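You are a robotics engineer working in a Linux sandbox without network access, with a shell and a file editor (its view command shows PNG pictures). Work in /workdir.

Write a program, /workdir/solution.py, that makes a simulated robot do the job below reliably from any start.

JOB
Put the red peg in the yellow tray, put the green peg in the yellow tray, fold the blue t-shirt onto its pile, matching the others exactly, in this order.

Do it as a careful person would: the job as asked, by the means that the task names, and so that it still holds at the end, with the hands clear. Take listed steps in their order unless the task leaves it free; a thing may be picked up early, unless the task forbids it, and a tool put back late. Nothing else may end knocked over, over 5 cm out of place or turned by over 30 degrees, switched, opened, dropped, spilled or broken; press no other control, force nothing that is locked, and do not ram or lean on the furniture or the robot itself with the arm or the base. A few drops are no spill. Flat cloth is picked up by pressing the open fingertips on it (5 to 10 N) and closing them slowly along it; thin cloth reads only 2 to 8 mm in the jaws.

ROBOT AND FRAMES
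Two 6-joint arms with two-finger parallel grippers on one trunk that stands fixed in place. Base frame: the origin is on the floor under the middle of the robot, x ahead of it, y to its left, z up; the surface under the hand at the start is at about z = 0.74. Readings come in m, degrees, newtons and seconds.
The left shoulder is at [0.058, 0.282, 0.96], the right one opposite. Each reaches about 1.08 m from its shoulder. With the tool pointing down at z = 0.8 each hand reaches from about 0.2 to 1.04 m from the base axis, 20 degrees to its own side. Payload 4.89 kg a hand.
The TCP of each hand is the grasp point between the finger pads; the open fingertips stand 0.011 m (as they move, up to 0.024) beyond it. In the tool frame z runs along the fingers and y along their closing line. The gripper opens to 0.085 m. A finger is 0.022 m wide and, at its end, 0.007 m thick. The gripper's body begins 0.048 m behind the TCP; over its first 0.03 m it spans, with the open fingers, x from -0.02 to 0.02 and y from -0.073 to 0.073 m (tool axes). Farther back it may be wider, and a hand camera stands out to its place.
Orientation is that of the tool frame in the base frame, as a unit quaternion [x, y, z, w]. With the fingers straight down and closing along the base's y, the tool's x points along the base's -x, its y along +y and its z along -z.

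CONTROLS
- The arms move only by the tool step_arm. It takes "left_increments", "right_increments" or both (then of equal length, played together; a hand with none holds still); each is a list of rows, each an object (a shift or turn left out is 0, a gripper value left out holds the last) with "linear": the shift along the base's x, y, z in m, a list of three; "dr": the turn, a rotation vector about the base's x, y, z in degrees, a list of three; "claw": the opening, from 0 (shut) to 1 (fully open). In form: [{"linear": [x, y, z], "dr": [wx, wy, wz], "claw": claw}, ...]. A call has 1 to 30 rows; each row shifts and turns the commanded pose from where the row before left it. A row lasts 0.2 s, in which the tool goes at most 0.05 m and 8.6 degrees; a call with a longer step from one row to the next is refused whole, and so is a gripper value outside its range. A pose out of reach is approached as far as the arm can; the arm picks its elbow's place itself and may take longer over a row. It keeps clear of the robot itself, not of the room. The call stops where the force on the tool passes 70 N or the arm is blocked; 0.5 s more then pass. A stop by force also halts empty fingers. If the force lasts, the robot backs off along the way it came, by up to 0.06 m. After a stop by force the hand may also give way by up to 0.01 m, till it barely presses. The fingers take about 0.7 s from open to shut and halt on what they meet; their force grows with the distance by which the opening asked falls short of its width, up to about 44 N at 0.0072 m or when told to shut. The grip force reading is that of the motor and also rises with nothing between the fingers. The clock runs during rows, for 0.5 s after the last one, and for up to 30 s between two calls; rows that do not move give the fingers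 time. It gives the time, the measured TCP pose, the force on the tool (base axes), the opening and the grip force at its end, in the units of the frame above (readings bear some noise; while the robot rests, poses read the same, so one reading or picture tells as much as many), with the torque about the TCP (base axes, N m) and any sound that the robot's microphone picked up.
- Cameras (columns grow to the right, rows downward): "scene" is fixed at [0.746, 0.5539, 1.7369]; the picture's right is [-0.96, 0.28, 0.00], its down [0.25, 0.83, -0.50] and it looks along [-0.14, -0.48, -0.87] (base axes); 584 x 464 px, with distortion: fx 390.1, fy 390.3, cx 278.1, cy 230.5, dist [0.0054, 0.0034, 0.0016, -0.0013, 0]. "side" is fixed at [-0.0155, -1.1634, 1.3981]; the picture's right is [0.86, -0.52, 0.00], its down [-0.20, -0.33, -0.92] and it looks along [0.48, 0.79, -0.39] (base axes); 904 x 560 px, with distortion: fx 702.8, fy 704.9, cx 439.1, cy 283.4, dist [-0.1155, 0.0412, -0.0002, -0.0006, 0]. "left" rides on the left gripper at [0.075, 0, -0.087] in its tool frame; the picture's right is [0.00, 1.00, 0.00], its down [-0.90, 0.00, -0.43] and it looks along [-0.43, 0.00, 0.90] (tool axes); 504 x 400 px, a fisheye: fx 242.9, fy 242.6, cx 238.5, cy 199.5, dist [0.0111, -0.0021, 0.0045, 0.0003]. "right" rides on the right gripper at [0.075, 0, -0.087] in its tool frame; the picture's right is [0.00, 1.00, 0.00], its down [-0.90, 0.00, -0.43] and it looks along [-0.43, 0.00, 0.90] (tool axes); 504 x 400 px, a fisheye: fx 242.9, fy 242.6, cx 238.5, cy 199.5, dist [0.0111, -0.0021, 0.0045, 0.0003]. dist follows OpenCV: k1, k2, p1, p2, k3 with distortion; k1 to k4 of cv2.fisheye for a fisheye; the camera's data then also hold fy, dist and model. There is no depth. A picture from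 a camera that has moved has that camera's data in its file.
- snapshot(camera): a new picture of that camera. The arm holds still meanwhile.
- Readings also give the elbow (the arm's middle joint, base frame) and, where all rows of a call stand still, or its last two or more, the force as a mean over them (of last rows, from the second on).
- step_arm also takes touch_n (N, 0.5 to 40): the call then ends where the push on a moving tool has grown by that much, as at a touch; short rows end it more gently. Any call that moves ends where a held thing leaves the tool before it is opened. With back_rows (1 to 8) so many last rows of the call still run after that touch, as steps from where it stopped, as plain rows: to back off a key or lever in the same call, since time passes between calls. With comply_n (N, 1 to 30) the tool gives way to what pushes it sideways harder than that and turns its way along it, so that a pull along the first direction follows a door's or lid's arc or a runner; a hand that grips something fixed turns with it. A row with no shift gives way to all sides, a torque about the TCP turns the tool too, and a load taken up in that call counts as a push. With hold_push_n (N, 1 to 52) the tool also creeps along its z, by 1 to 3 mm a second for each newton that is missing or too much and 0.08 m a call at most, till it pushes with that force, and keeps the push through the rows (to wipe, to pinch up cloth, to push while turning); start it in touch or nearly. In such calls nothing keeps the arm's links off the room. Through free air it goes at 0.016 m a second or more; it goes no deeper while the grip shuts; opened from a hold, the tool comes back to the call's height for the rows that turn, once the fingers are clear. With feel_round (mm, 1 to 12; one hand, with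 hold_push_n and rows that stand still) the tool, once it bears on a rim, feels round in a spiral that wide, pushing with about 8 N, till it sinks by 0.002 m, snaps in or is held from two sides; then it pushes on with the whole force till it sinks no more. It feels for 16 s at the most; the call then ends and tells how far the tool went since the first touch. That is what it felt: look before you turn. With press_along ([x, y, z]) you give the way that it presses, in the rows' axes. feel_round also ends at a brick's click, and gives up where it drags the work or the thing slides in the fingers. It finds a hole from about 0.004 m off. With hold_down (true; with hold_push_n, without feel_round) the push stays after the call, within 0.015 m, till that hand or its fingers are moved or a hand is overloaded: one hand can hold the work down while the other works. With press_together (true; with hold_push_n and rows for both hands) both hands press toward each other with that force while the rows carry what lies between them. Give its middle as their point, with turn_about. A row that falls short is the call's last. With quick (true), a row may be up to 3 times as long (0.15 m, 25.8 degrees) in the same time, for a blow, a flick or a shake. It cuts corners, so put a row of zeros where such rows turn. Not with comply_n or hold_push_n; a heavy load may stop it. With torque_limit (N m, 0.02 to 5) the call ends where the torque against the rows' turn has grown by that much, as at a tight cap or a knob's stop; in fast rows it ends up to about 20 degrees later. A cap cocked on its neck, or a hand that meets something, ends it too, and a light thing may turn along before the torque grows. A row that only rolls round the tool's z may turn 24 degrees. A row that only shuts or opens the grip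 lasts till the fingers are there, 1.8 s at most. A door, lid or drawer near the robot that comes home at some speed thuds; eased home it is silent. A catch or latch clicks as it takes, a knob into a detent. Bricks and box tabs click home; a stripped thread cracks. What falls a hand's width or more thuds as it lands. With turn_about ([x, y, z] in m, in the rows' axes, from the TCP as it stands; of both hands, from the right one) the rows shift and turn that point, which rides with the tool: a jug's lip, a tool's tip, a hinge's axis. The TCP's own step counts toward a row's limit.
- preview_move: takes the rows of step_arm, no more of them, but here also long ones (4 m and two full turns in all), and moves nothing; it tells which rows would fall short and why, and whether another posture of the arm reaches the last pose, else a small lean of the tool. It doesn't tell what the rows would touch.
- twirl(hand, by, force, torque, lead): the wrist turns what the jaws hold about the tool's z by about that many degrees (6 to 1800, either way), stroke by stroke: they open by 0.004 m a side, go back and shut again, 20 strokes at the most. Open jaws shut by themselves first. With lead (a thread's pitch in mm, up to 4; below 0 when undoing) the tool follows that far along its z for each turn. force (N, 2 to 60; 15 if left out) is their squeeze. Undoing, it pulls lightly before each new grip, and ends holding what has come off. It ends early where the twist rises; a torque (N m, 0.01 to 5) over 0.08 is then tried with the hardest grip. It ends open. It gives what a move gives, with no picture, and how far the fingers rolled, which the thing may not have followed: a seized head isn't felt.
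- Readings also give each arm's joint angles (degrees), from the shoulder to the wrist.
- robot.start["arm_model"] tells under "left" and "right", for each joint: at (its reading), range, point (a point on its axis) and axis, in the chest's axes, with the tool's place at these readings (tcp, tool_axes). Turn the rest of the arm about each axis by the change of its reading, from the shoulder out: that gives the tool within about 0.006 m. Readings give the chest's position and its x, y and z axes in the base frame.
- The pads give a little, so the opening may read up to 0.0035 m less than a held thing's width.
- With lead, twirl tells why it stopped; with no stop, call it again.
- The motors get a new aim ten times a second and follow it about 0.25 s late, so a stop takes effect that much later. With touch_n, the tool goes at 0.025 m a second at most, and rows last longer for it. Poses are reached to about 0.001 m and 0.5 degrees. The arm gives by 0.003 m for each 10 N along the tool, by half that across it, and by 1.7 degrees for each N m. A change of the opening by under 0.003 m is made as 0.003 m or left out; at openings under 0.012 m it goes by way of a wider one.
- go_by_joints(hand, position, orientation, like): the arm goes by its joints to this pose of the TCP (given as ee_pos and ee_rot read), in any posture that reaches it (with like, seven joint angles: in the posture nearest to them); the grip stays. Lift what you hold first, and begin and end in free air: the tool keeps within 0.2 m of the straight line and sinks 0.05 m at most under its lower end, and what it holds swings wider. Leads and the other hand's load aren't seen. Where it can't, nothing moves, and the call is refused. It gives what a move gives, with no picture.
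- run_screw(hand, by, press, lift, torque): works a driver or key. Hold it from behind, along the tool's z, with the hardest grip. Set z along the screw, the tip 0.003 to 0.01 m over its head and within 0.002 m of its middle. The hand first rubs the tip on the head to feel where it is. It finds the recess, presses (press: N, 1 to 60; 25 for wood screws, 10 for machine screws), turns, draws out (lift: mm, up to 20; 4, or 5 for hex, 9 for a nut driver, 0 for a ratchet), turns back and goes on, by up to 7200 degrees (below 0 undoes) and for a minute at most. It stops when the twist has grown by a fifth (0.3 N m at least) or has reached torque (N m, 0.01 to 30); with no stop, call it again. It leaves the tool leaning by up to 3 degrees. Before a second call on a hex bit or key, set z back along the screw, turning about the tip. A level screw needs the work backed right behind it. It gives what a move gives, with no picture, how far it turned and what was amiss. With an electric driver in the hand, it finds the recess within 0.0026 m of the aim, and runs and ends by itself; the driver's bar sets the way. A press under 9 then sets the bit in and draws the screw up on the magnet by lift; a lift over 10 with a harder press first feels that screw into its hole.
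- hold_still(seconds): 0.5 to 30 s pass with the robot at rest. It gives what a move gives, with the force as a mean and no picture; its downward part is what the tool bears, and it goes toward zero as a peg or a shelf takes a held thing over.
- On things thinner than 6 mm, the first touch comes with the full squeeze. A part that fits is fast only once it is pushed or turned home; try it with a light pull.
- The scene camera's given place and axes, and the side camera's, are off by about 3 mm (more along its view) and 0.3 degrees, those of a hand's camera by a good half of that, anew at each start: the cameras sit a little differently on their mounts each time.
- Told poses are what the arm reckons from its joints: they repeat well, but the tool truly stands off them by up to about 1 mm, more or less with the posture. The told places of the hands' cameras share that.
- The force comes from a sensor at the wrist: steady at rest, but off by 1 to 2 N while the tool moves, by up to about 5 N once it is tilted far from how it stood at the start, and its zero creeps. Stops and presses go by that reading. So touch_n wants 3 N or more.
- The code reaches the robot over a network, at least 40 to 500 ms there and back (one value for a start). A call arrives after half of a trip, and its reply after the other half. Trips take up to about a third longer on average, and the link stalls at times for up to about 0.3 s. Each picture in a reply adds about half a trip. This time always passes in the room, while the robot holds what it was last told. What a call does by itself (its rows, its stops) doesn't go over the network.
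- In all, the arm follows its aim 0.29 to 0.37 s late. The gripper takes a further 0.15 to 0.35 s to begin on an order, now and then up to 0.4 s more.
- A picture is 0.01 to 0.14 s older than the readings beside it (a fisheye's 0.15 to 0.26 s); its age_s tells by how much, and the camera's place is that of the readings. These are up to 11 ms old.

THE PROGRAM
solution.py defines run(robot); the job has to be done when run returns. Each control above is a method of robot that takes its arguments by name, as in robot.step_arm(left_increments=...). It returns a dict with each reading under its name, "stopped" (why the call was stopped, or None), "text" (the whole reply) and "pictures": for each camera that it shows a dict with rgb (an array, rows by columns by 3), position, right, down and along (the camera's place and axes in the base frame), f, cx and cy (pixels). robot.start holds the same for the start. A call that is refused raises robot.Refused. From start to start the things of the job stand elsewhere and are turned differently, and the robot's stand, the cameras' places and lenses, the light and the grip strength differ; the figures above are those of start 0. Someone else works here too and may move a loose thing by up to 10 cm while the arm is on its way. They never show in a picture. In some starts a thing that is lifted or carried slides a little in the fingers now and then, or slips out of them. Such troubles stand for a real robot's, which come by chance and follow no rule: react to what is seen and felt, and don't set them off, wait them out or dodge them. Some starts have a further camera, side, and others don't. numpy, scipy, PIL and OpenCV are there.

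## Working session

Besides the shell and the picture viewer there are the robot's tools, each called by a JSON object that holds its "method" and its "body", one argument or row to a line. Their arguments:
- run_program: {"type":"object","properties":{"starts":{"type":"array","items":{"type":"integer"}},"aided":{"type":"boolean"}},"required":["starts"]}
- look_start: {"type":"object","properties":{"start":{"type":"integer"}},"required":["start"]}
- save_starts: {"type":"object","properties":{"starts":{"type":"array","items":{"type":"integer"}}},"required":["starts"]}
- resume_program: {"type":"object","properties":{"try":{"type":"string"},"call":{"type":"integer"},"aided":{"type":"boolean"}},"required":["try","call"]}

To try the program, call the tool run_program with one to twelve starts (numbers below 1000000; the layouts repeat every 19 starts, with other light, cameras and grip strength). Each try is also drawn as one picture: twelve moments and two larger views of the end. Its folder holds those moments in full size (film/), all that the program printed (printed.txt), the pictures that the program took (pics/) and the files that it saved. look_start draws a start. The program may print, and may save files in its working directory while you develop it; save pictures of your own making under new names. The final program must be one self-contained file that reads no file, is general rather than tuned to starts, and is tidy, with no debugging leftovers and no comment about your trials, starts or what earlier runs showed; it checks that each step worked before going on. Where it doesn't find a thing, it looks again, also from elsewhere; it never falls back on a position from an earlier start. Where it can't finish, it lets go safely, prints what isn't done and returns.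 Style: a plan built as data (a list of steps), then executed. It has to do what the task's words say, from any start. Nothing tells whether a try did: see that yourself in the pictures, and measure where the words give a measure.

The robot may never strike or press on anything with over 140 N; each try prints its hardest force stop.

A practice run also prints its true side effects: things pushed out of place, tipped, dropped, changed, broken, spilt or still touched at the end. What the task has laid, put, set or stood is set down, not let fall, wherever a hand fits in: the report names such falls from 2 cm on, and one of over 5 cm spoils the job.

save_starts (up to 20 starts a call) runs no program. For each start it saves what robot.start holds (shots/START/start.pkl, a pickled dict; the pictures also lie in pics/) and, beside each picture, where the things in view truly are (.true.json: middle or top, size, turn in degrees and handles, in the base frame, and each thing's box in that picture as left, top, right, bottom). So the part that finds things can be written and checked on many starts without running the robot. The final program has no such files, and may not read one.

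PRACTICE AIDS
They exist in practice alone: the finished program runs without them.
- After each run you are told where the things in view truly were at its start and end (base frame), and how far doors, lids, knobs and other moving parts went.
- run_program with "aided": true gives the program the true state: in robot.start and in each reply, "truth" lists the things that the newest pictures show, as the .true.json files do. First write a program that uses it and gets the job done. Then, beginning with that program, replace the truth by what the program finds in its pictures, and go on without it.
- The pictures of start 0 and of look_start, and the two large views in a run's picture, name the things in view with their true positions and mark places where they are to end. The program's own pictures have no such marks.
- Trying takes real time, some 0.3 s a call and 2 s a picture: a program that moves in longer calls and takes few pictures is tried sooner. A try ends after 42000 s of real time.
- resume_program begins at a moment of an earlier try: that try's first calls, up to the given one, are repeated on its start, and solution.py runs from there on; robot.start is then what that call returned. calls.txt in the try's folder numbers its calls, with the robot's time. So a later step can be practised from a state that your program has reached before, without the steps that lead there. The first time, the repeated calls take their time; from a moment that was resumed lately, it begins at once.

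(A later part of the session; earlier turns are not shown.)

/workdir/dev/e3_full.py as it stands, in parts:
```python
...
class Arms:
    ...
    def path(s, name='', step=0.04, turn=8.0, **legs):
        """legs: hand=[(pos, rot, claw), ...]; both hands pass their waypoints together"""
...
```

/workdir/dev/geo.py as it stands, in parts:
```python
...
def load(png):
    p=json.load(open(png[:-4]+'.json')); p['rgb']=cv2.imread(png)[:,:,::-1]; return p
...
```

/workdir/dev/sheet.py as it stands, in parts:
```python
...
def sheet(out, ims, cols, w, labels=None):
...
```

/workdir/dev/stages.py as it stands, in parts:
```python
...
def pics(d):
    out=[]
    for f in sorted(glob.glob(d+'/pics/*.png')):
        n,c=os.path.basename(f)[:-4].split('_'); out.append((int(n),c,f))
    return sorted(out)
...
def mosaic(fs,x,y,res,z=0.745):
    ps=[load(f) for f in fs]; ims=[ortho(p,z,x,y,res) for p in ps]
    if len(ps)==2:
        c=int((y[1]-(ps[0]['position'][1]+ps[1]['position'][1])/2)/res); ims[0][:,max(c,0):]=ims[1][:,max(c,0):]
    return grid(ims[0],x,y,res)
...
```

```bash
cd /workdir && cat dev/p2_see.py dev/p3_pegs.py
```

```text
# ---------------------------------------------------------------- seeing

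def fisheye_pixels(picture, points):
    """Where points show in a hand camera, and which of them the open gripper leaves in view."""
    offset = points - np.asarray(picture["position"], np.float32)
    right, down, along = (offset @ np.asarray(picture[axis], np.float32) for axis in ("right", "down", "along"))
    off_axis = np.hypot(right, down)
    angle = np.arctan2(off_axis, along)
    scale = angle * (1 + angle ** 2 * np.polyval(picture["dist"][::-1], angle ** 2)) / np.maximum(off_axis, 1e-6)
    right, down = right * scale, down * scale
    column, row = right * picture["f"] + picture["cx"], down * picture["fy"] + picture["cy"]
    clear = (down < 0.12) | ((np.abs(right) < 0.3) & (down < 0.5))
    inside = (angle < 1.0) & (row > 1) & (column > 1) & (column < picture["rgb"].shape[1] - 2)
    return column.astype(np.float32), row.astype(np.float32), clear & inside


class Top:
    """Hand camera pictures drawn onto the level plane z, each spot from the nearest camera."""

    def __init__(self, pictures, z, low=(0.15, -1.0), high=(1.3, 1.0), cell=0.0025):
        self.low, self.cell = np.array(low, float), cell
        x, y = np.meshgrid(*(np.arange(a, b, cell, dtype=np.float32) for a, b in zip(low, high)), indexing="ij")
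        self.xy = np.dstack([x, y])
        spots = np.dstack([x, y, np.full_like(x, z)])
        rgb = np.zeros(spots.shape, np.uint8)
        nearest = np.full(x.shape, np.inf)
        for picture in pictures:
            column, row, clear = fisheye_pixels(picture, spots)
            distance = np.hypot(x - picture["position"][0], y - picture["position"][1])
            better = clear & (distance < nearest)
            rgb[better] = cv2.remap(np.ascontiguousarray(picture["rgb"]), column, row, cv2.INTER_LINEAR)[better]
            nearest[better] = distance[better]
        self.rgb, self.seen = rgb, np.isfinite(nearest)
        red, green, blue = cv2.split(cv2.GaussianBlur(rgb.astype(np.float32), (0, 0), 0.7) + 4)
        lit = self.seen & (red + green + blue > 60)
        self.colour = {
            "blue": lit & (blue > 1.6 * red) & (blue > 1.2 * green),
            "red": lit & (green < 0.6 * red) & (blue < 0.7 * red),
            "green": lit & (green > 1.15 * red) & (green > 1.25 * blue),
            "yellow": lit & (blue < 0.33 * green) & (green > 0.65 * red) & (green < 1.1 * red),
            "wood": lit & (red > 1.3 * blue) & (green > 0.65 * red) & (green < 1.02 * red),
        }
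        self.cloth = filled(self.colour["blue"])

    @classmethod
    def around(cls, pictures, z, point, radius, cell=0.001):
        return cls(pictures, z, np.asarray(point[:2]) - radius, np.asarray(point[:2]) + radius, cell)

    def patches(self, mask, least_area):
        """The connected parts of a mask that are large enough, largest first."""
        _, labels, stats, _ = cv2.connectedComponentsWithStats(mask.astype(np.uint8))
        areas = stats[1:, cv2.CC_STAT_AREA] * self.cell ** 2
        return [labels == index + 1 for index in np.argsort(-areas) if areas[index] >= least_area]

    def grown(self, mask, margin):
        return self.distance_to(mask) <= margin

    def distance_to(self, mask):
        return cv2.distanceTransform((~mask).astype(np.uint8), cv2.DIST_L2, 5) * self.cell

    def outline(self, mask):
        contours, _ = cv2.findContours(mask.astype(np.uint8), cv2.RETR_EXTERNAL, cv2.CHAIN_APPROX_NONE)
        return self.low + self.cell * max(contours, key=len)[:, 0, ::-1]

    def sample(self, image, points):
        index = np.clip(np.round((np.asarray(points) - self.low) / self.cell).astype(int), 0, np.array(image.shape[:2]) - 1)
        return image[index[..., 0], index[..., 1]]

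    def prints(self):
        """The printed patches on cloth: holes in the blue that are mostly white."""
        white = self.rgb.min(axis=2) > 1.8 * np.median(self.rgb[self.colour["blue"]][:, 0]) + 20
        holes = self.grown(self.cloth & ~self.colour["blue"], 0.012) & self.cloth
        return [part for part in self.patches(holes, 0.004) if white[part].mean() > 0.08]


def filled(mask):
    contours, _ = cv2.findContours(mask.astype(np.uint8), cv2.RETR_EXTERNAL, cv2.CHAIN_APPROX_SIMPLE)
    return cv2.drawContours(np.zeros(mask.shape, np.uint8), contours, -1, 1, cv2.FILLED) > 0


class Box(Frame):
    """A rectangle: a frame at its middle and its size along the frame's axes."""

    def __init__(self, origin, heading, size):
        super().__init__(origin, heading)
        self.size = np.array(size, float)

    @classmethod
    def around(cls, points, heading):
        frame = Frame(points[0], heading)
        local = frame.local(points)
        low, high = local.min(axis=0), local.max(axis=0)
        return cls(frame.point(*(low + high) / 2), heading, high - low)

    @classmethod
    def tightest(cls, points):
        """The smallest rectangle around the points, its first axis along its longer side."""
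        _, (first, second), angle = cv2.minAreaRect(np.float32(points) * 1000)
        return cls.around(points, wrap(angle if first >= second else angle + 90, 180))

    def holds(self, points, margin=0.0):
        return (np.abs(self.local(points)) <= self.size / 2 + margin).all(axis=-1)

    def __repr__(self): return f"Box({self.origin.round(4).tolist()}, {self.heading:.1f}, {self.size.round(4).tolist()})"  # dev


Table = namedtuple("Table", "near far left right")


def find_table(top):
    parts = top.patches(top.colour["wood"] | top.colour["yellow"] | top.cloth, 0.3)
    if not parts:
        return None
    x, y = top.xy[parts[0]].T
    return Table(*np.percentile(x, [0.2, 99.9]), *np.percentile(y, [99.9, 0.1]))


def find_tray(top):
    for part in top.patches(top.colour["yellow"] & ~top.cloth, 0.004):
        if top.seen[top.grown(part, 0.004)].all():
            return Box.tightest(top.xy[part])
    return None


def find_peg(top, colour, table):
    mask = top.colour[colour] & (top.xy[..., 1] < table.left) & (top.xy[..., 1] > table.right)
    for printed in top.prints() if top.cloth.any() else ():
        mask &= ~printed
    for part in top.patches(top.grown(mask, 0.003), 0.0004):
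        points = top.xy[part & mask]
        peg = Box.around(points, wrap(heading_of(np.linalg.eigh(np.cov(points.T))[1][:, 1]), 180))
        if 0.025 < peg.size[0] < 0.11 and peg.size[1] < 0.045:
            return peg
    return None


def find_pile(top):
    """The folded shirts: a printed blue rectangle. Its first axis points to the collar."""
    for part in top.patches(top.cloth, 0.05):
        pile = Box.tightest(top.xy[part])
        marks = [top.xy[printed].mean(axis=0) for printed in top.prints() if part[printed].all()]
        if marks and part.sum() * top.cell ** 2 > 0.88 * pile.size.prod():
            toward_print = pile.local(marks[0])[0] > 0
            return Box(pile.origin, wrap(pile.heading + 180 * toward_print), pile.size)
    return None


# ---------------------------------------------------------------- the workplace

class Job:
    """The arms and what is known of the workplace."""

    def __init__(self, robot):
        self.arms = Arms(robot)
        self.table = self.pile = self.tray = None
        self.pictures = []


def hover(hand, point, z, yaw, opening=None):
    pos = at(point, z)
    return Aim(pos, leaned(hand, pos, yaw), opening)


def overview(job, shift=(0.0, 0.0)):
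    """Raise both open hands over the table and take a picture with each."""
    job.arms.move({hand: [hover(hand, np.add(spot, shift), 1.33, 0.0, 1.0)]
                   for hand, spot in zip(HANDS, ((0.57, 0.25), (0.57, -0.33)))})
    job.pictures = [job.arms.picture(hand) for hand in HANDS]
    return Top(job.pictures, TABLE + 0.005)


def search(job, what, finder):
    """What the finder makes of an overview, taken from further places if it finds nothing."""
    for shift in ((0.0, 0.0), (0.08, -0.12), (-0.08, 0.08)):
        found = finder(overview(job, shift))
        if found is not None:
            return found
    raise Unfinished("cannot see " + what)


def survey(job):
    def workplace(top):
        found = (find_table(top), find_tray(Top(job.pictures, TABLE + TRAY_RIM - 0.005)),
                 find_pile(Top(job.pictures, PILE_TOP - 0.012)))
        return found if all(found) else None

    job.table, job.tray, job.pile = search(job, "the table with the tray and the pile", workplace)
    log("survey", np.round(job.table, 3), job.tray, job.pile)  # dev


# ---------------------------------------------------------------- the pegs

PEG_MIDDLE = 0.009
TRAY_FLOOR, TRAY_RIM = 0.004, 0.03
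PILE_TOP = TABLE + 0.039
PEG_OPENING = 0.046


def peg_grip(point, floor, yaw, lean):
    """The tool pose that holds a peg lying on the floor at point, along the heading yaw."""
    rot = tool(yaw, lean, yaw)
    tilt = np.radians(abs(lean))
    z = floor + 0.003 + TIPS * np.cos(tilt) + 0.011 * np.sin(tilt)
    return at(point - 0.015 * rot.apply([0, 0, 1])[:2], z), rot


def peg_lean(hand, point, yaw, leans=(0, 10, -10, 20, -20)):
    """The least lean along the peg with which the hand can take it and lift it, or None."""
    for lean in leans:
        pos, rot = peg_grip(point, TABLE, yaw, lean)
        if reaches(hand, pos + [0, 0, 0.03], rot):
            return lean
    return None


def aim_at_peg(job, hand, colour, peg):
    """Bring the open hand over the peg until a close look finds it where it was expected."""
    for _ in range(4):
        job.arms.go(hand, hover(hand, peg.origin, TABLE + 0.17, peg.heading, 1.0))
        top = Top.around([job.arms.picture(hand)], TABLE + PEG_MIDDLE, peg.origin, 0.17)
        seen = find_peg(top, colour, job.table)
        log("   peg", colour, peg, "->", seen)  # dev
        if seen is None:
            break
        if length(seen.origin - peg.origin) < 0.02 and abs(wrap(seen.heading - peg.heading, 180)) < 20:
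            return Box(seen.origin, peg.heading + wrap(seen.heading - peg.heading, 180), seen.size), top
        peg = seen
    return None, None


def free_grip(top, peg, colour):
    """How far from the peg's middle to grip it so that the fingers meet nothing else."""
    others = top.colour["blue"] | top.colour["green" if colour == "red" else "red"]
    along, across = np.abs(peg.local(top.xy[others])[:, 1]) < PEG_OPENING / 2 + 0.009, peg.local(top.xy[others])[:, 0]
    offsets = sorted(np.linspace(-0.036, 0.036, 13), key=abs)
    return min(offsets, key=lambda offset: max(20, np.sum(along & (np.abs(across - offset) < 0.012))))


def take_peg(job, hand, colour, peg):
    """Grip the peg. Gives the heading and lean of the grip, or None if the peg is not held."""
    arms = job.arms
    peg, top = aim_at_peg(job, hand, colour, peg)
    lean = peg and peg_lean(hand, peg.origin, peg.heading)
    if lean is None:
        return None
    offset = free_grip(top, peg, colour)
    pos, rot = peg_grip(peg.point(offset), TABLE, peg.heading, lean)
    arms.go(hand, Aim(pos + [0, 0, 0.045], rot, claw(PEG_OPENING)))
    arms.go(hand, Aim(pos), touch_n=5)
    arms.go(hand, Aim(claw=0.0))
    held = 0.008 < arms.width(hand) < 0.03
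    if held and abs(offset) < 0.015:
        return peg.heading, lean
    if held:
        arms.go(hand, Aim(arms.pos[hand] + np.append(np.sign(offset) * 0.07 * way(peg.heading), 0.001)), step=0.02)
    let_go(job, hand, PEG_OPENING)
    return None


def let_go(job, hand, opening):
    arms = job.arms
    arms.go(hand, Aim(claw=claw(opening)))
    back = arms.pos[hand] - 0.06 * arms.rot[hand].apply([0, 0, 1])
    arms.go(hand, Aim(back), hover(hand, back, TABLE + 0.19, 0.0, 1.0))


def carry_peg(job, hand, point, yaw, lean, height):
    """Carry the held peg this high over the table to point. True if it is still held."""
    arms = job.arms
    pos, rot = peg_grip(point, TABLE + height, yaw, lean)
    arms.go(hand, Aim(at(arms.pos[hand], pos[2])), Aim(pos, rot), step=0.03)
    return arms.width(hand) > 0.008


def set_down_peg(job, hand, point, floor, yaw, lean):
    pos, rot = peg_grip(point, floor, yaw, lean)
    job.arms.go(hand, Aim(pos - [0, 0, 0.002], rot), touch_n=4)
    let_go(job, hand, job.arms.width(hand) + 0.012)


def crosses(top, clearance, start, end):
    """Whether the straight way from start to end comes close to cloth."""
    line = np.linspace(start[:2], end[:2], 30)
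    return top.sample(clearance, line).min() < 0.04


def hand_over_spot(job, top, colour, peg, lean):
    """A bare spot that both hands reach, with the heading in which the peg is to lie there."""
    to_cloth = top.distance_to(top.cloth)
    taken = top.cloth | top.colour["yellow"] | top.colour["green" if colour == "red" else "red"]
    room = top.distance_to(taken)
    spots = []
    for x in np.arange(job.table.near + 0.06, job.table.far - 0.12, 0.025):
        for y in np.arange(-0.2, job.table.left - 0.22, 0.025):
            spot = np.array([x, y])
            if top.sample(room, spot) < 0.07:
                continue
            yaw = heading_of(at(spot, 0) - arm_base("right"))
            next_lean = peg_lean("right", spot, yaw)
            if next_lean is not None and peg_lean("left", spot, yaw, [lean]) is not None:
                detours = crosses(top, to_cloth, peg, spot) + 2 * crosses(top, to_cloth, spot, job.tray.origin)
                spots.append((detours + 0.01 * abs(next_lean) + length(spot - job.tray.origin), x, y, yaw))
    if not spots:
        raise Unfinished("there is no bare spot to pass the peg on")
    _, x, y, yaw = min(spots)
    return np.array([x, y]), yaw


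def pass_peg_on(job, top, colour, lean):
    """The left hand lays its peg where the right hand reaches it."""
    start = job.arms.pos["left"]
    spot, yaw = hand_over_spot(job, top, colour, start, lean)
    log("   spot", spot, yaw)  # dev
    height = 0.075 if crosses(top, top.distance_to(top.cloth), start, spot) else 0.028
    if carry_peg(job, "left", spot, yaw, lean, height):
        set_down_peg(job, "left", spot, TABLE, yaw, lean)
    else:
        let_go(job, "left", PEG_OPENING)


def lay_peg_in_tray(job, top, colour, yaw, lean):
    """The right hand looks at the tray once more from beside it, then lays its peg in a free half."""
    arms = job.arms
    beside = job.tray.origin + [0.045, 0.13]
    height = 0.075 if crosses(top, top.distance_to(top.cloth), arms.pos["right"], beside) else 0.04
    if abs(yaw) > 90:
        yaw, lean = wrap(yaw, 180), -lean
    if carry_peg(job, "right", beside, 0.0, lean, height):
        near = Top.around([arms.picture("right")], TABLE + TRAY_RIM - 0.005, job.tray.origin, 0.2, 0.002)
        seen = find_tray(near)
        log("   tray", job.tray, "->", seen)  # dev
        if seen is not None and length(seen.origin - job.tray.origin) > 0.025:
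            job.tray = seen
        other = find_peg(top, "green" if colour == "red" else "red", job.table)
        halves = [job.tray.point(side * 0.024) for side in (-1, 1)]
        place = max(halves, key=lambda half: length(half - other.origin) if other else 0)
        yaw = wrap(job.tray.heading + 90, 180)
        if carry_peg(job, "right", place, yaw, lean, height):
            set_down_peg(job, "right", place, TABLE + TRAY_FLOOR, yaw, lean)
            return
    let_go(job, "right", PEG_OPENING)


def put_peg_in_tray(job, colour):
    def peg_and_tray(top):
        found = top, find_peg(top, colour, job.table), find_tray(Top(job.pictures, TABLE + TRAY_RIM - 0.005))
        return found if all(found) else None

    for _ in range(9):
        top, peg, job.tray = search(job, f"the {colour} peg and the tray", peg_and_tray)
        if job.tray.holds([peg.point(end * 0.025) for end in (-1, 1)]).all():
            return
        hand = "left" if peg_lean("right", peg.origin, peg.heading) is None else "right"
        grip = take_peg(job, hand, colour, peg)
        if grip and hand == "left":
            pass_peg_on(job, top, colour, grip[1])
        elif grip:
            lay_peg_in_tray(job, top, colour, *grip)
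    raise Unfinished(f"the {colour} peg would not go into the tray")
```

```bash
cd /workdir && cat dev/e4.py dev/dry.py dev/stages.py dev/geo.py dev/build.sh
```

```text
PRESS = TABLE + 0.0225
def thing(name): return [t for t in DEV['start_truth'] if t['name'] == name][0]
def aim(hand, point, z, yaw, lean=0.0, toward=0.0, opening=None):
    pos = at(point, z); rot = leaned(hand, pos, yaw, lean, toward)
    if rot is None: log('   UNREACH', hand, pos.round(3)); rot = tool(yaw, 60, heading_of(pos - arm_base(hand)))
    return Aim(pos, rot, opening)
def pinch(job, floor=TABLE, opening=0.04, **spots):
    arms = job.arms; P = {}
    for h, (p, yaw, *lean) in spots.items():
        rot = tool(yaw, *lean); t = np.radians(lean[0] if lean else 0)
        P[h] = at(p - 0.0225 * rot.apply([0, 0, 1])[:2], floor + 0.0225 * np.cos(t) + 0.0105 * np.sin(t)), rot
    up = lambda p, d: p + [0, 0, d]
    arms.move({h: [Aim(up(p, 0.07), leaned(h, up(p, 0.07), spots[h][1], *spots[h][2:]), claw(opening)), Aim(up(p, 0.04), r)] for h, (p, r) in P.items()})
    arms.move({h: [Aim(up(p, d)) for d in (0.0125, 0.0045, 0.0)] + [Aim(claw=0.0)] for h, (p, r) in P.items()})
def release(job, *hands, opening=0.03):
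    arms = job.arms; z = {h: arms.rot[h].apply([0, 0, 1]) for h in hands}
    home = {h: 0.03 * np.append(way(heading_of(arms.pos[h] - arm_base(h))), 0) * (length((arms.pos[h] - arm_base(h))[:2]) > 0.7) for h in hands}
    arms.move({h: [Aim(claw=claw(opening)), Aim(arms.pos[h] - 0.03 * z[h]), Aim(arms.pos[h] - 0.03 * z[h] + [0, 0, 0.035] - home[h])] for h in hands})
def shirt_mask(job, top):
    parts = top.patches(top.cloth & ~job.pile.holds(top.xy, 0.02), 0.02)
    return parts[0]
def fit_edge(frame, pts, lo, hi, side):
    """straight edge of an outline between lo and hi along the frame, on its left (+1) or right (-1)"""
    q = frame.local(pts); us = np.linspace(lo, hi, 15)
    ss = [side * np.max(side * q[np.abs(q[:, 0] - u) < 0.006, 1]) for u in us]
    k, b = np.polyfit(us, ss, 1)
    return Frame(frame.point(0, b), frame.heading + np.degrees(np.arctan(k)))
def span(top, mask, frame, left):
    us = np.arange(-1, 1, 0.001); inside = top.sample(mask, frame.origin + np.c_[us, np.full_like(us, left)] @ frame.axes)
    return us[inside].min(), us[inside].max()
def fake(job, polygon):
    top = Top([], TABLE); m = np.zeros(top.seen.shape, np.uint8)
    cv2.fillPoly(m, [np.round((np.array(polygon) - top.low) / top.cell).astype('i4')[:, ::-1]], 1); top.cloth = m > 0
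    return top
def look(job, polygon):
    top = overview(job, (0.03, 0.03))
    if 'DRY' in globals(): top = fake(job, polygon)
    return top, shirt_mask(job, top)
def line_path(job, ends, n, yaws, lean=0.0, toward=0.0, inward=0):
    """both hands from where they are to ends, their line turning evenly"""
    a0, b0 = job.arms.pos['left'], job.arms.pos['right']; a1, b1 = ends
    h0 = heading_of(b0 - a0); h1 = h0 + wrap(heading_of(b1 - a1) - h0); out = {'left': [], 'right': []}
    for t in np.linspace(0, 1, n + 1)[1:]:
        mix = lambda p, q: p + t * (q - p)
        c = mix((a0 + b0) / 2, (a1 + b1) / 2); d = mix(length((b0 - a0)[:2]), length((b1 - a1)[:2])) / 2 * way(mix(h0, h1))
        out['left'].append(aim('left', c[:2] - d, mix(a0[2], a1[2]), mix(*yaws[0]), *((inward, mix(h0, h1)) if inward else (t * lean, toward))))
        out['right'].append(aim('right', c[:2] + d, mix(b0[2], b1[2]), mix(*yaws[1]), *((inward, mix(h0, h1) + 180) if inward else (t * lean, toward))))
    return out
def shirt(job, V):
    arms = job.arms; X0, XF, YL = job.table[:3]; pile = job.pile; YP = pile.origin[1] + 0.15
    sh = thing('blue t-shirt'); N = np.array(sh['neck'][:2])
    heap = Frame(N, heading_of(np.array(sh['own_corners'][3][:2]) - N) - 109.7)
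    # Q1
    pinch(job, left=(heap.point(-0.075, 0.215), heap.heading), right=(heap.point(-0.04, -0.143), heap.heading))
    phi = -10; yR = max(-0.04, YP + 0.3); lane = Frame((max(X0 + 0.06, 0.36), yR), phi); run_ = min(X0 + 0.53, 0.96) - lane.origin[0]
    run_ = max(run_, 0.46)
    def pair(u, z, lean): return {'left': aim('left', lane.point(u - 0.02, 0.305), z - 0.03, phi, lean, phi), 'right': aim('right', lane.point(u), z, phi, lean, phi)}
    def route(*ps): return {h: [p[h] for p in ps] for h in HANDS}
    up = {h: Aim(arms.pos[h] + np.append(-0.08 * way(heap.heading), 0.2)) for h in HANDS}
    arms.move(route(up, pair(0.02, 1.42, 20), pair(run_, 1.02, 20)))
    release(job, 'left', opening=0.04)
    arms.go('left', Aim(at(lane.point(0.12, 0.2), 1.08), tool(), 1.0))
    top = Top([arms.picture('left')], TABLE + 0.003); peek(job)
    if 'DRY' in globals(): top = fake(job, [lane.point(0.02, -0.09), lane.point(0.02, 0.38), lane.point(0.4, 0.38), lane.point(0.4, -0.09)])
    pts = top.outline(shirt_mask(job, top)); q = lane.local(pts)
    B, A = pts[np.argmin(q[:, 0] + 0.6 * q[:, 1])], pts[np.argmin(q[:, 0] - 0.6 * q[:, 1])]
    hem = Frame(B, heading_of(A - B) - 90); log('   hem', B.round(3), A.round(3), round(length(A - B), 3), round(hem.heading, 1))
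    pinch(job, left=(hem.point(0.022, 0.092), hem.heading))
    # D2
    y1 = max(YP + 0.13, -0.24); S = 0.575
    def side(x, z, lean, toward=0): return {'left': aim('left', (x, y1 + S), z, -90, lean, toward), 'right': aim('right', (x, y1), z, -90, lean, toward)}
    yaws = ((hem.heading, -90), (phi, -90))
    if V == 4:
        xf = 0.88; xh = 0.35
        arms.move(line_path(job, (at((xh, y1 + S), 1.29), at((xh, y1), 1.29)), 5, yaws)); peek(job)
        arms.move(route(side(xf - 0.03, 0.80, 0), side(xf, 0.771, 0)), step=0.04)
        release(job, *HANDS)
        top, m = look(job, [(xf, y1 - 0.02), (xf, y1 + 0.6), (xf - 0.38, y1 + 0.6), (xf - 0.38, y1 + 0.2), (xf - 0.44, y1 + 0.24), (xf - 0.51, y1 + 0.12), (xf - 0.2, y1 - 0.06)])
        pts = top.outline(m); e = fit_edge(Frame((xf, y1), -90), pts, -0.5, -0.06, 1); q = e.local(pts)
        corner = q[np.argmin(q[:, 0] + q[:, 1])]; sl = q[q[:, 0] > -0.33]; tip = sl[np.argmin(sl[:, 1] - 0.2 * sl[:, 0])]
        gl, gr = corner + [0.022, 0.024], tip + [-0.03, 0.04]; log('   D3', e.origin, e.heading, corner, tip)
        pinch(job, left=(e.point(*gl), e.heading + 90), right=(e.point(*gr), e.heading + 90))
        W = 0.28; path = []
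        for t in np.radians([30, 60, 90, 120, 150, 180]):
            path.append({h: aim(h, e.point(g[0], -W + (g[1] + W) * np.cos(t)), 0.772 + 0.85 * abs(g[1] + W) * np.sin(t), e.heading + 90, 25 * t / np.pi, 180) for h, g in (('left', gl), ('right', gr))})
        arms.move(route(*path), step=0.04); release(job, *HANDS)
        top, m = look(job, [(xf, y1 - 0.04), (xf, y1 + 0.6), (xf - 0.28, y1 + 0.6), (xf - 0.28, y1 - 0.04)])
        b = Box.around(top.xy[m], e.heading); gs = []
        for s in (-1, 1): gs.append(b.point(span(top, m, b, s * 0.112)[1] - 0.028, s * 0.112))
        log('   strip', b)
        pinch(job, left=(gs[0], e.heading + 90, 15, 0), right=(gs[1], e.heading + 90, 10, 180))
        def zl(x, z, lean, toward): return {'left': aim('left', (x, 0.16), z, -90, lean, toward), 'right': aim('right', (x, -0.06), z, -90, lean, toward)}
        arms.move(line_path(job, (at((0.84, 0.16), 1.41), at((0.84, -0.06), 1.41)), 6, ((0, -90), (0, -90)))); peek(job)
        arms.move(route(zl(0.5, 1.09, 0, 0), zl(0.53, 1.03, 0, 0), zl(0.8, 0.81, 20, 180), zl(0.83, 0.785, 20, 180)), step=0.04); peek(job)
        release(job, *HANDS); overview(job); peek(job); return
    tl = [25, 0, 25, 10, 0, 12][V]; xB = max(X0 + 0.05, 0.41 + 0.003 * tl); xh = min(XF - 0.08, 0.99, xB + 0.55)
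    arms.move(line_path(job, (at((xh, y1 + S), 1.28), at((xh, y1), 1.28)), 5, yaws, tl, 0)); peek(job)
    zr = TABLE + 0.008 + TIPS * np.cos(np.radians(tl)) + 0.022 * np.sin(np.radians(tl))
    arms.move(route(side(xh - 0.06, 1.17, tl), side((xh + xB) / 2 - 0.03, 0.975, tl), side(xB + 0.03, zr + 0.02, tl), side(xB, zr, tl)), step=0.04)
    release(job, *HANDS)
    # D3'
    top, m = look(job, [(xB, y1 - 0.02), (xB, y1 + 0.6), (xB + 0.38, y1 + 0.6), (xB + 0.38, y1 + 0.2), (xB + 0.5, y1 + 0.1), (xB + 0.2, y1 - 0.04)]); peek(job)
    e = fit_edge(Frame((xB, y1), -90), top.outline(m), -0.5, -0.06, -1); W = 0.286
    lo, hi = span(top, m, e, W); log('   foldB', e.origin.round(3), round(e.heading, 1), round(lo, 3), round(hi, 3))
    us = {'left': lo + 0.022, 'right': hi - 0.022}
    pinch(job, **{h: (e.point(u, W), e.heading) for h, u in us.items()})
    def arc(s, z, lean): return {h: aim(h, e.point(u, s), z, e.heading, lean, e.heading - 90) for h, u in us.items()}
    h = [0.235, 0.27, 0.235, 0.17, 0, 0.235][V]; rho = max(W - 0.035, h); s0 = np.sqrt(rho ** 2 - h ** 2)
    arms.move(route(arc((W + s0) / 2 + 0.01, 0.764 + 0.6 * h, 0), arc(s0, 0.764 + h, 0))); peek(job)
    arms.move(route(arc(W - 0.035, zr + 0.02, tl), arc(W - 0.01, zr, tl)), step=0.035)
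    release(job, *HANDS)
    # M
    top, m = look(job, [(xB, y1 - 0.04), (xB, y1 + 0.6), (xB + 0.28, y1 + 0.6), (xB + 0.28, y1 - 0.04)]); peek(job)
    pts = top.outline(m); e2 = fit_edge(Frame(e.point(0, W), e.heading), pts, -0.5, -0.3, 1); e1 = fit_edge(e, pts, -0.5, -0.06, -1)
    b = Box.around(top.xy[m], e1.heading); mid = Frame(b.point(b.size[0] / 2 - 0.368), b.heading + 90); lo, hi = span(top, m, mid, 0)
    log('   strip', b, round(e2.heading, 1), round(hi - lo, 3))
    y0 = b.heading + (0 if V == 5 else 90); inset = 0.028 if V == 5 else 0.02
    inw = 0 if V in (1, 5) else 15
    pinch(job, left=(mid.point(hi - inset), y0, inw, mid.heading + 180), right=(mid.point(lo + inset), y0, inw, mid.heading))
    half = length(arms.pos['left'] - arms.pos['right']) / 2 - (0.02 if V == 5 else 0); y2 = y0 + pile.heading - b.heading
    def over(u, z):
        for off in np.arange(0, 0.3, 0.005):
            if leaned('left', at(pile.point(u, half + off), z), y2, inw, pile.heading - 90) is not None and length((at(pile.point(u, half + off), 0) - arm_base('left'))[:2]) < 1.03: break
        log('   off', round(u, 2), round(off, 3))
        return {'left': aim('left', pile.point(u, half + off), z, y2, inw, pile.heading - 90), 'right': aim('right', pile.point(u, off - half), z, y2, inw, pile.heading + 90)}
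    arms.move({h: [Aim(at(arms.pos[h] + [0.01, -0.04, 0], 1.0))] for h in HANDS})
    hang = over(0.21, 1.19)
    arms.move(line_path(job, (hang['left'].pos, hang['right'].pos), 6, ((y0, y2), (y0, y2)), inward=inw)); peek(job)
    u0 = -0.175
    arms.move(route(over(0.12, 1.09), over(0.0, 0.97), over(u0 + 0.03, 0.83), over(u0, PILE_TOP + 0.03)), step=0.035); peek(job)
    release(job, *HANDS)
    def final():
        arms.move({'left': [Aim(at((0.55, 0.15), 1.15), tool(), 1.0)], 'right': [Aim(at(pile.origin + [0.03, 0], 1.15), tool(), 1.0)]}); arms.picture('right'); peek(job, 'left', 'side')
    final()
    if V in (0, 2):
        p = pile.point(0.0, -0.105 + (0.04 if V == 2 else 0)); pinch(job, floor=PILE_TOP, right=(p, pile.heading + 90))
        arms.go('right', Aim(arms.pos['right'] + [0, 0, 0.012]), Aim(arms.pos['right'] + [0, -0.04, 0.012]), step=0.02); release(job, 'right')
    if V == 3:
        p = pile.point(0.1, -0.1); pinch(job, floor=PILE_TOP, right=(p, pile.heading))
        arms.go('right', Aim(arms.pos['right'] + [0, 0, 0.012]), Aim(arms.pos['right'] + [0.0, -0.04, 0.012]), step=0.02); release(job, 'right')
    if V in (1, 5):
        p = pile.point(0.0, 0.0); arms.go('right', Aim(at(p, PILE_TOP + 0.06), tool(90), 1.0 if V == 1 else 0.2))
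        arms.go('right', Aim(at(p, PILE_TOP)), touch_n=3)
        arms.go('right', Aim(arms.pos['right'] + [0, -0.04, 0]), Aim(None, tool(80)), Aim(arms.pos['right'] + [0, -0.04, 0.06]), step=0.015)
    final()
def run(robot):
    job = Job(robot); DEV['start_truth'] = robot.start['truth']
    V = {0.5833: 4, 0.4187: 1, 0.6528: 2, 0.5542: 3, 0.614: 0, 0.5288: 5}[robot.start['left_ee_pos'][0]]
    try:
        if 'DRY' in globals():
            T = thing('peg tray')['top']; job.table = Table(T[0] - .48, T[0] + .27, T[1] + 1.19, T[1] - .41); overview(job)
            job.pile = Box((T[0] - .265, ([t['centre'][1] for t in DEV['start_truth'] if t['name'].startswith('folded')] + [T[1]])[0]), 2, (.35, .275))
        else:
            survey(job)
            for c in ('red', 'green'): put_peg_in_tray(job, c)
    except Unfinished as e:
        print('pegs:', e)
    except Exception:
        import traceback; log(traceback.format_exc()); print('peg crash'); job.arms.take_readings(); overview(job)
    if any(t['name'] == 'blue t-shirt' for t in DEV['truth']): DEV['start_truth'] = DEV['truth']
    shirt(job, V)
"""dry run: a fake robot that only integrates the rows and checks reach"""
import sys, pickle, json, numpy as np, importlib.util, os
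from scipy.spatial.transform import Rotation as Rot
src=open('/workdir/solution.py').read(); os.chdir('/workdir/tmp'); G={'DRY':True}; exec(src,G); K={'np':np}; exec(open('/workdir/dev/kin.py').read(),K); G.update(joints=K['joints'],clearance=K['clearance']); sys.path.insert(0,'/workdir/dev'); from geo import load; import glob
class Fake:
    class Refused(Exception): pass
    def __init__(s,k):
        s.start=pickle.load(open(f'/workdir/shots/{k}/start.pkl','rb')); tr={}
        for c in ('scene','side','left','right'):
            for t in json.load(open(f'/workdir/shots/{k}/pics/000_{c}.true.json'))['things']: tr[(t['name'],t.get('centre',[0])[-1])]=t
        s.start['truth']=list(tr.values()); s.s=dict(s.start); s.n=0; s.k=k; s.YL=[t for t in s.start['truth'] if t['name']=='peg tray'][0]['top'][1]+1.19
    def step_arm(s,**kw):
        r=dict(s.s); k=3 if kw.get('quick') else 1; H=('left','right')
        p={h:np.array(r[h+'_ee_pos']) for h in H}; q={h:Rot.from_quat(r[h+'_ee_rot']) for h in H}
        n=max(len(kw.get(h+'_increments',[])) for h in H); J={h:[] for h in H}; U={h:0 for h in H}; C=[]
        for i in range(n):
            for h in H:
                row=kw[h+'_increments'][i] if h+'_increments' in kw else {}
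                l=np.array(row.get('linear',[0,0,0])); d=np.array(row.get('dr',[0,0,0]))
                assert np.linalg.norm(l)<=0.05*k+1e-9 and np.linalg.norm(d)<=8.6*k+1e-9,(l,d)
                p[h]=p[h]+l; q[h]=Rot.from_rotvec(np.radians(d))*q[h]; j,u=G['joints'](h,p[h],q[h]); U[h]=max(U[h],u); J[h].append(j)
            C.append(G['clearance']((p['left'],q['left']),(p['right'],q['right'])))
        msg=''
        for h in H:
            r[h+'_ee_pos']=p[h].tolist(); r[h+'_ee_rot']=q[h].as_quat().tolist()
            j=np.array(J[h]); lo=np.array([-170,-95,2,-66,15,-172]); hi=np.array([170,112,162,273,165,172])
            if U[h]>0.985 or (j<lo).any() or (j>hi).any(): msg+=f' {h} use {U[h]:.2f} {j.min(0).round()} {j.max(0).round()}'
        c=min(C,key=lambda c:c[0]); y=max(c[2] for c in C)
        if c[0]<0.04: msg+=f' clear {c[0]:.3f} {int(c[1][0]),int(c[1][1])}'
        if y>s.YL-0.02: msg+=f' wall {y-s.YL:.3f}'
        r['t']+=0.2*n+0.7; s.n+=1
        if msg: print('  call',s.n,sys._getframe(2).f_code.co_name,sys._getframe(2).f_lineno,msg)
        s.s=r; return r
    def snapshot(s,camera):
        s.s['t']+=0.15; s.n+=1; f=sorted(glob.glob(f'/workdir/runs/003_start{s.k}/pics/00[23]_{camera}.png'))
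        return dict(s.s,pictures={camera:load(f[0])}) if f else dict(s.s,pictures=s.start['pictures'])
    def hold_still(s,seconds): s.s['t']+=seconds; s.n+=1; return s.s
for k in sys.argv[1:]:
    f=Fake(int(k)); print('start',k); G['run'](f); print('  t',round(f.s['t'],1))
"""stages.py run starts... : top views after each shirt stage"""
import sys,glob,re,os; sys.path.insert(0,'/workdir/dev')
from geo import *; from sheet import sheet
def pics(d):
    out=[]
    for f in sorted(glob.glob(d+'/pics/*.png')):
        n,c=os.path.basename(f)[:-4].split('_'); out.append((int(n),c,f))
    return sorted(out)
def first_shirt_call(d):
    for l in open(d+'/log.txt'):
        m=re.match(r'(\d+) \[.*pinch',l)
        if m: return int(m.group(1))
def mosaic(fs,x,y,res,z=0.745):
    ps=[load(f) for f in fs]; ims=[ortho(p,z,x,y,res) for p in ps]
    if len(ps)==2:
        c=int((y[1]-(ps[0]['position'][1]+ps[1]['position'][1])/2)/res); ims[0][:,max(c,0):]=ims[1][:,max(c,0):]
    return grid(ims[0],x,y,res)
if __name__=='__main__':
    for k in sys.argv[2:]:
        d=f'runs/{sys.argv[1]}_start{k}'; n0=first_shirt_call(d); print(k,[f'{n}{c[:2]}' for n,c,f in pics(d) if n>=n0])
import numpy as np, cv2, json, pickle
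def project(pic, P):
    P=np.asarray(P,float); d=P-np.asarray(pic['position'])
    x=d@np.asarray(pic['right']); y=d@np.asarray(pic['down']); z=d@np.asarray(pic['along'])
    k=np.asarray(pic.get('dist',np.zeros(5))); fy=pic.get('fy',pic['f'])
    if pic.get('model')=='fisheye':
        r=np.hypot(x,y); th=np.arctan2(r,z); t2=th*th
        s=th*(1+t2*(k[0]+t2*(k[1]+t2*(k[2]+t2*k[3]))))/np.maximum(r,1e-9)
        u,v=x*s,y*s; ok=th<1.2
    else:
        zz=np.maximum(z,1e-3); a,b=x/zz,y/zz; r2=a*a+b*b; g=1+r2*(k[0]+r2*(k[1]+r2*k[4]))
        u=a*g+2*k[2]*a*b+k[3]*(r2+2*a*a); v=b*g+k[2]*(r2+2*b*b)+2*k[3]*a*b; ok=(z>0.01)&(r2<1.3)
    return np.where(ok,u*pic['f']+pic['cx'],-1e3), np.where(ok,v*fy+pic['cy'],-1e3)
def ortho(pic,z=0.745,x=(0.2,1.2),y=(-1.0,1.0),res=0.002):
    xs=np.arange(x[1],x[0],-res); ys=np.arange(y[1],y[0],-res)
    X,Y=np.meshgrid(xs,ys,indexing='ij')
    u,v=project(pic,np.dstack([X,Y,np.full_like(X,z)]))
    return cv2.remap(np.ascontiguousarray(pic['rgb'][:,:,::-1]),u.astype('f4'),v.astype('f4'),cv2.INTER_CUBIC)
def grid(im,x=(0.2,1.2),y=(-1.0,1.0),res=0.002,step=0.1):
    im=im.copy(); ov=im.copy()
    for a in np.arange(np.ceil(x[0]/step)*step,x[1],step):
        r=int(round((x[1]-a)/res)); cv2.line(ov,(0,r),(im.shape[1],r),(255,255,255),1)
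    for b in np.arange(np.ceil(y[0]/step)*step,y[1],step):
        c=int(round((y[1]-b)/res)); cv2.line(ov,(c,0),(c,im.shape[0]),(255,255,255),1)
    im=cv2.addWeighted(im,0.75,ov,0.25,0)
    for a in np.arange(np.ceil(x[0]/step)*step,x[1],step):
        r=int(round((x[1]-a)/res)); cv2.putText(im,'%.1f'%a,(2,r-2),0,0.4,(0,255,255),1)
    for b in np.arange(np.ceil(y[0]/step)*step,y[1],step):
        c=int(round((y[1]-b)/res)); cv2.putText(im,'%.1f'%b,(c+2,12),0,0.4,(0,255,255),1)
    return im
def load(png):
    p=json.load(open(png[:-4]+'.json')); p['rgb']=cv2.imread(png)[:,:,::-1]; return p
def start(s): return pickle.load(open(f'/workdir/shots/{s}/start.pkl','rb'))
cd /workdir/dev; cat p0_dev.py p1_base.py p2_see.py p3_pegs.py "$@" > ../solution.py
```

```bash
cd /workdir && cat dev/sheet.py && rm -f tmp/v.png && python3 - <<'E'
import sys; sys.path.insert(0,'dev')
from stages import *
ims=[]
for k,n in ((7,97),(14,135),(1,113)):
    d=f'runs/009_start{k}'; P=pics(d)
    print(k,[f'{n}{c[:2]}' for n,c,f in P if n>=60])
E
```

```text
"""sheet.py out cols width file... : contact sheet"""
import sys, cv2, numpy as np
def sheet(out, ims, cols, w, labels=None):
    t=[]
    h=int(w*ims[0].shape[0]/ims[0].shape[1])
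    for i,im in enumerate(ims):
        k=min(w/im.shape[1],h/im.shape[0]); r=cv2.resize(im,None,fx=k,fy=k,interpolation=cv2.INTER_AREA if k<1 else cv2.INTER_CUBIC)[:h,:w]
        c=np.zeros((h,w,3),'u1'); c[:r.shape[0],:r.shape[1]]=r
        if labels: cv2.putText(c,labels[i],(3,h-5),0,0.45,(0,0,0),3); cv2.putText(c,labels[i],(3,h-5),0,0.45,(0,255,255),1)
        t.append(c)
    while len(t)%cols: t.append(t[0]*0)
    cv2.imwrite(out,np.vstack([np.hstack(t[i:i+cols]) for i in range(0,len(t),cols)]))
if __name__=='__main__':
    f=sys.argv[4:]; sheet(sys.argv[1],[cv2.imread(x) for x in f],int(sys.argv[2]),int(sys.argv[3]),[x.replace('runs/','').replace('/pics','').replace('start','s').replace('.png','') for x in f])
7 ['60le', '61ri', '70le', '71sc', '72si', '77sc', '78si', '83le', '84ri', '85sc', '86si', '91sc', '92si', '97le', '98ri', '99sc', '100si', '106sc', '107si', '109sc', '110si', '113ri', '114le', '115si', '121ri', '122le', '123si']
14 ['60le', '61ri', '64le', '76le', '77ri', '79le', '80ri', '83ri', '89ri', '97le', '98ri', '100le', '101ri', '109le', '110sc', '111si', '116sc', '117si', '122le', '123ri', '124sc', '125si', '130sc', '131si', '135le', '136ri', '137sc', '138si', '144sc', '145si', '147sc', '148si', '151ri', '152le', '153si', '160ri', '161le', '162si']
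1 ['60ri', '63ri', '69ri', '77le', '78ri', '87le', '88sc', '89si', '94sc', '95si', '100le', '101ri', '102sc', '103si', '108sc', '109si', '113le', '114ri', '115sc', '116si', '122sc', '123si', '125sc', '126si', '129ri', '130le', '131si', '138ri', '139le', '140si']
```

View /workdir/start0/pics/000_scene.png

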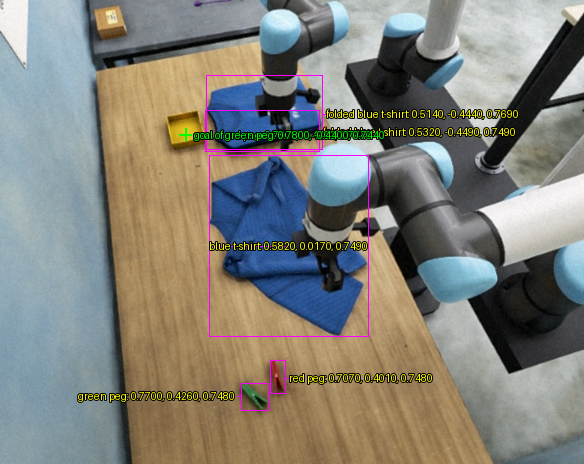

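```bash
cd /workdir && rm -f tmp/v.png && python3 - <<'E'
import sys; sys.path.insert(0,'dev')
from stages import *
ims=[];lab=[]
for k,n,m in ((7,97,113),(14,135,151),(1,113,129)):
    d=f'runs/009_start{k}/pics'
    ims.append(mosaic([f'{d}/{n:03d}_left.png',f'{d}/{n+1:03d}_right.png'],(0.2,1.0),(-0.8,0.6),0.002)); lab.append(f'{k} strip')
    ims.append(mosaic([f'{d}/{m:03d}_right.png'],(0.2,1.0),(-0.9,0.5),0.002,z=0.78)); lab.append(f'{k} final')
sheet('tmp/v.png',ims,2,700,lab)
E
```

```text
(no output)
```

View /workdir/tmp/v.png

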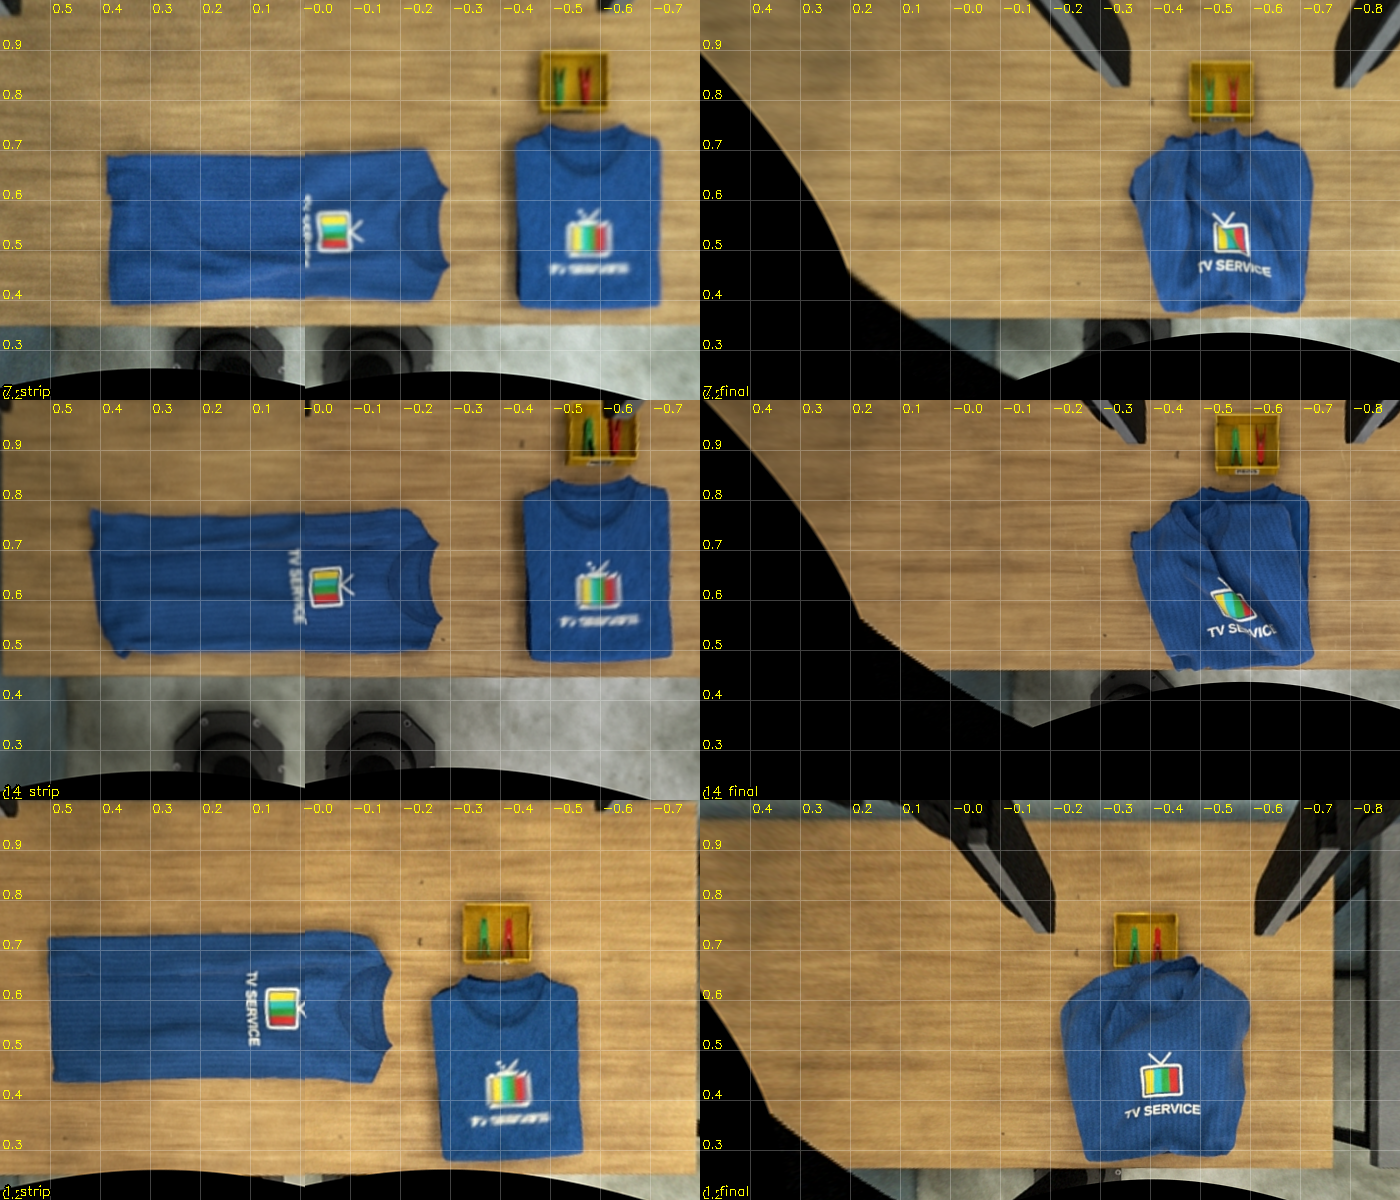

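```bash
cd /workdir && python3 - <<'E'
import json,numpy as np
for k in range(19):
    tr={}
    for c in ('scene','side','left','right'):
        try:
            for t in json.load(open(f'shots/{k}/pics/000_{c}.true.json'))['things']: tr[(t['name'],t.get('centre',[0])[-1])]=t
        except FileNotFoundError: pass
    P=[t for t in tr.values() if t['name'].startswith('folded')]
    if k==0: print(P, [t for t in tr.values() if t['name']=='blue t-shirt'])
    T=[t for t in tr.values() if t['name']=='peg tray']
    p=max(P,key=lambda t:t['centre'][2])
    c=np.array(p['centre'][:2]); 
    yaw=p.get('turn') or p.get('yaw') or 0
    print(k,[ (t['centre'],t.get('size'),t.get('turn',t.get('yaw'))) for t in P], 'FL',round(float(np.hypot(*(c+[.14,.125]-[.06,.42]))),3))
E
tail -5 runs/009_start1/log.txt | cut -c1-400; python3 dev/stages.py 009 0
```

```text
[{'name': 'folded blue t-shirt', 'centre': [0.514, -0.444, 0.769], 'size': [0.286, 0.372, 0.02], 'yaw': -88.0, 'tilt': 0, 'foot_top_z': [0.76, 0.779], 'box': [-40, -6, 148, 235]}, {'name': 'folded blue t-shirt', 'centre': [0.532, -0.449, 0.749], 'size': [0.286, 0.372, 0.02], 'yaw': -91.0, 'tilt': 0, 'foot_top_z': [0.736, 0.762], 'box': [67, 10, 144, 219]}] [{'name': 'blue t-shirt', 'centre': [0.582, 0.017, 0.749], 'corners': [[0.539, 0.346, 0.741], [0.384, 0.19, 0.751], [0.52, -0.224, 0.771], [0.74, -0.204, 0.75]], 'top_z': 0.796, 'own_corners': [[0.611, -0.001, 0.767], [0.553, 0.109, 0.75], [0.649, -0.08, 0.771], [0.55, 0.338, 0.741]], 'lies_open': 0.43, 'neck': [0.744, 0.006, 0.742], 'box': [153, 29, 471, 265]}]
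0 [([0.514, -0.444, 0.769], [0.286, 0.372, 0.02], -88.0), ([0.532, -0.449, 0.749], [0.286, 0.372, 0.02], -91.0)] FL 0.948
1 [([0.471, -0.409, 0.769], [0.286, 0.372, 0.02], -87.0), ([0.488, -0.413, 0.749], [0.286, 0.372, 0.02], -89.0)] FL 0.894
2 [([0.56, -0.574, 0.769], [0.286, 0.372, 0.02], -86.0), ([0.576, -0.578, 0.749], [0.286, 0.372, 0.02], -89.0)] FL 1.079
3 [([0.522, -0.486, 0.769], [0.286, 0.372, 0.02], -89.0), ([0.54, -0.493, 0.749], [0.286, 0.372, 0.02], -91.0)] FL 0.986
4 [([0.611, -0.525, 0.769], [0.286, 0.372, 0.02], -91.0), ([0.628, -0.534, 0.749], [0.286, 0.372, 0.02], -94.0)] FL 1.072
5 [([0.517, -0.503, 0.769], [0.286, 0.372, 0.02], -85.0), ([0.534, -0.504, 0.749], [0.286, 0.372, 0.02], -87.0)] FL 0.997
6 [([0.612, -0.467, 0.769], [0.286, 0.372, 0.02], -92.0), ([0.628, -0.479, 0.749], [0.286, 0.372, 0.02], -95.0)] FL 1.029
7 [([0.569, -0.564, 0.769], [0.286, 0.372, 0.02], -89.0), ([0.587, -0.571, 0.749], [0.286, 0.372, 0.02], -92.0)] FL 1.077
8 [([0.564, -0.543, 0.769], [0.286, 0.372, 0.02], -86.0), ([0.581, -0.546, 0.749], [0.286, 0.372, 0.02], -89.0)] FL 1.057
9 [([0.56, -0.519, 0.769], [0.286, 0.372, 0.02], -87.0), ([0.577, -0.522, 0.749], [0.286, 0.372, 0.02], -89.0)] FL 1.035
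10 [([0.57, -0.424, 0.769], [0.286, 0.372, 0.02], -88.0), ([0.588, -0.43, 0.749], [0.286, 0.372, 0.02], -91.0)] FL 0.969
11 [([0.513, -0.527, 0.769], [0.286, 0.372, 0.02], -89.0), ([0.531, -0.534, 0.749], [0.286, 0.372, 0.02], -92.0)] FL 1.014
12 [([0.508, -0.448, 0.769], [0.286, 0.372, 0.02], -90.0), ([0.525, -0.456, 0.749], [0.286, 0.372, 0.02], -93.0)] FL 0.948
13 [([0.572, -0.586, 0.769], [0.286, 0.372, 0.02], -89.0), ([0.59, -0.593, 0.749], [0.286, 0.372, 0.02], -91.0)] FL 1.096
14 [([0.664, -0.576, 0.769], [0.286, 0.372, 0.02], -88.0), ([0.682, -0.582, 0.749], [0.286, 0.372, 0.02], -91.0)] FL 1.146
     T [[0.555, -0.26, 0.762], [0.558, -0.547, 0.761], [0.578, -0.513, 0.788], [0.561, -0.247, 0.768]] [0.678, -0.449, 0.79] 0.37 0.828 [[0.616, -0.259, 0.769], [0.313, -0.264, 0.792], [0.315, -0.563, 0.798], [0.624, -0.609, 0.746]] 
112 [final<shirt] t=223.5 rows=7 wall=6 stop=None | l [0.55, 0.152, 1.15] Fz -0.4 w 0.0852 ff 0.1 | r [0.495, -0.411, 1.149] Fz -0.7 w 0.0852 ff 0.1
113 snap right
114 snap left
115 snap side
0 ['67ri', '75le', '76ri', '85le', '86sc', '87si', '92sc', '93si', '98le', '99ri', '107le', '108ri', '113sc', '114si', '116sc', '117si', '120le', '121ri', '122sc', '123si']Traceback (most recent call last):
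  File "<stdin>", line 11, in <module>
ValueError: max() iterable argument is empty
```

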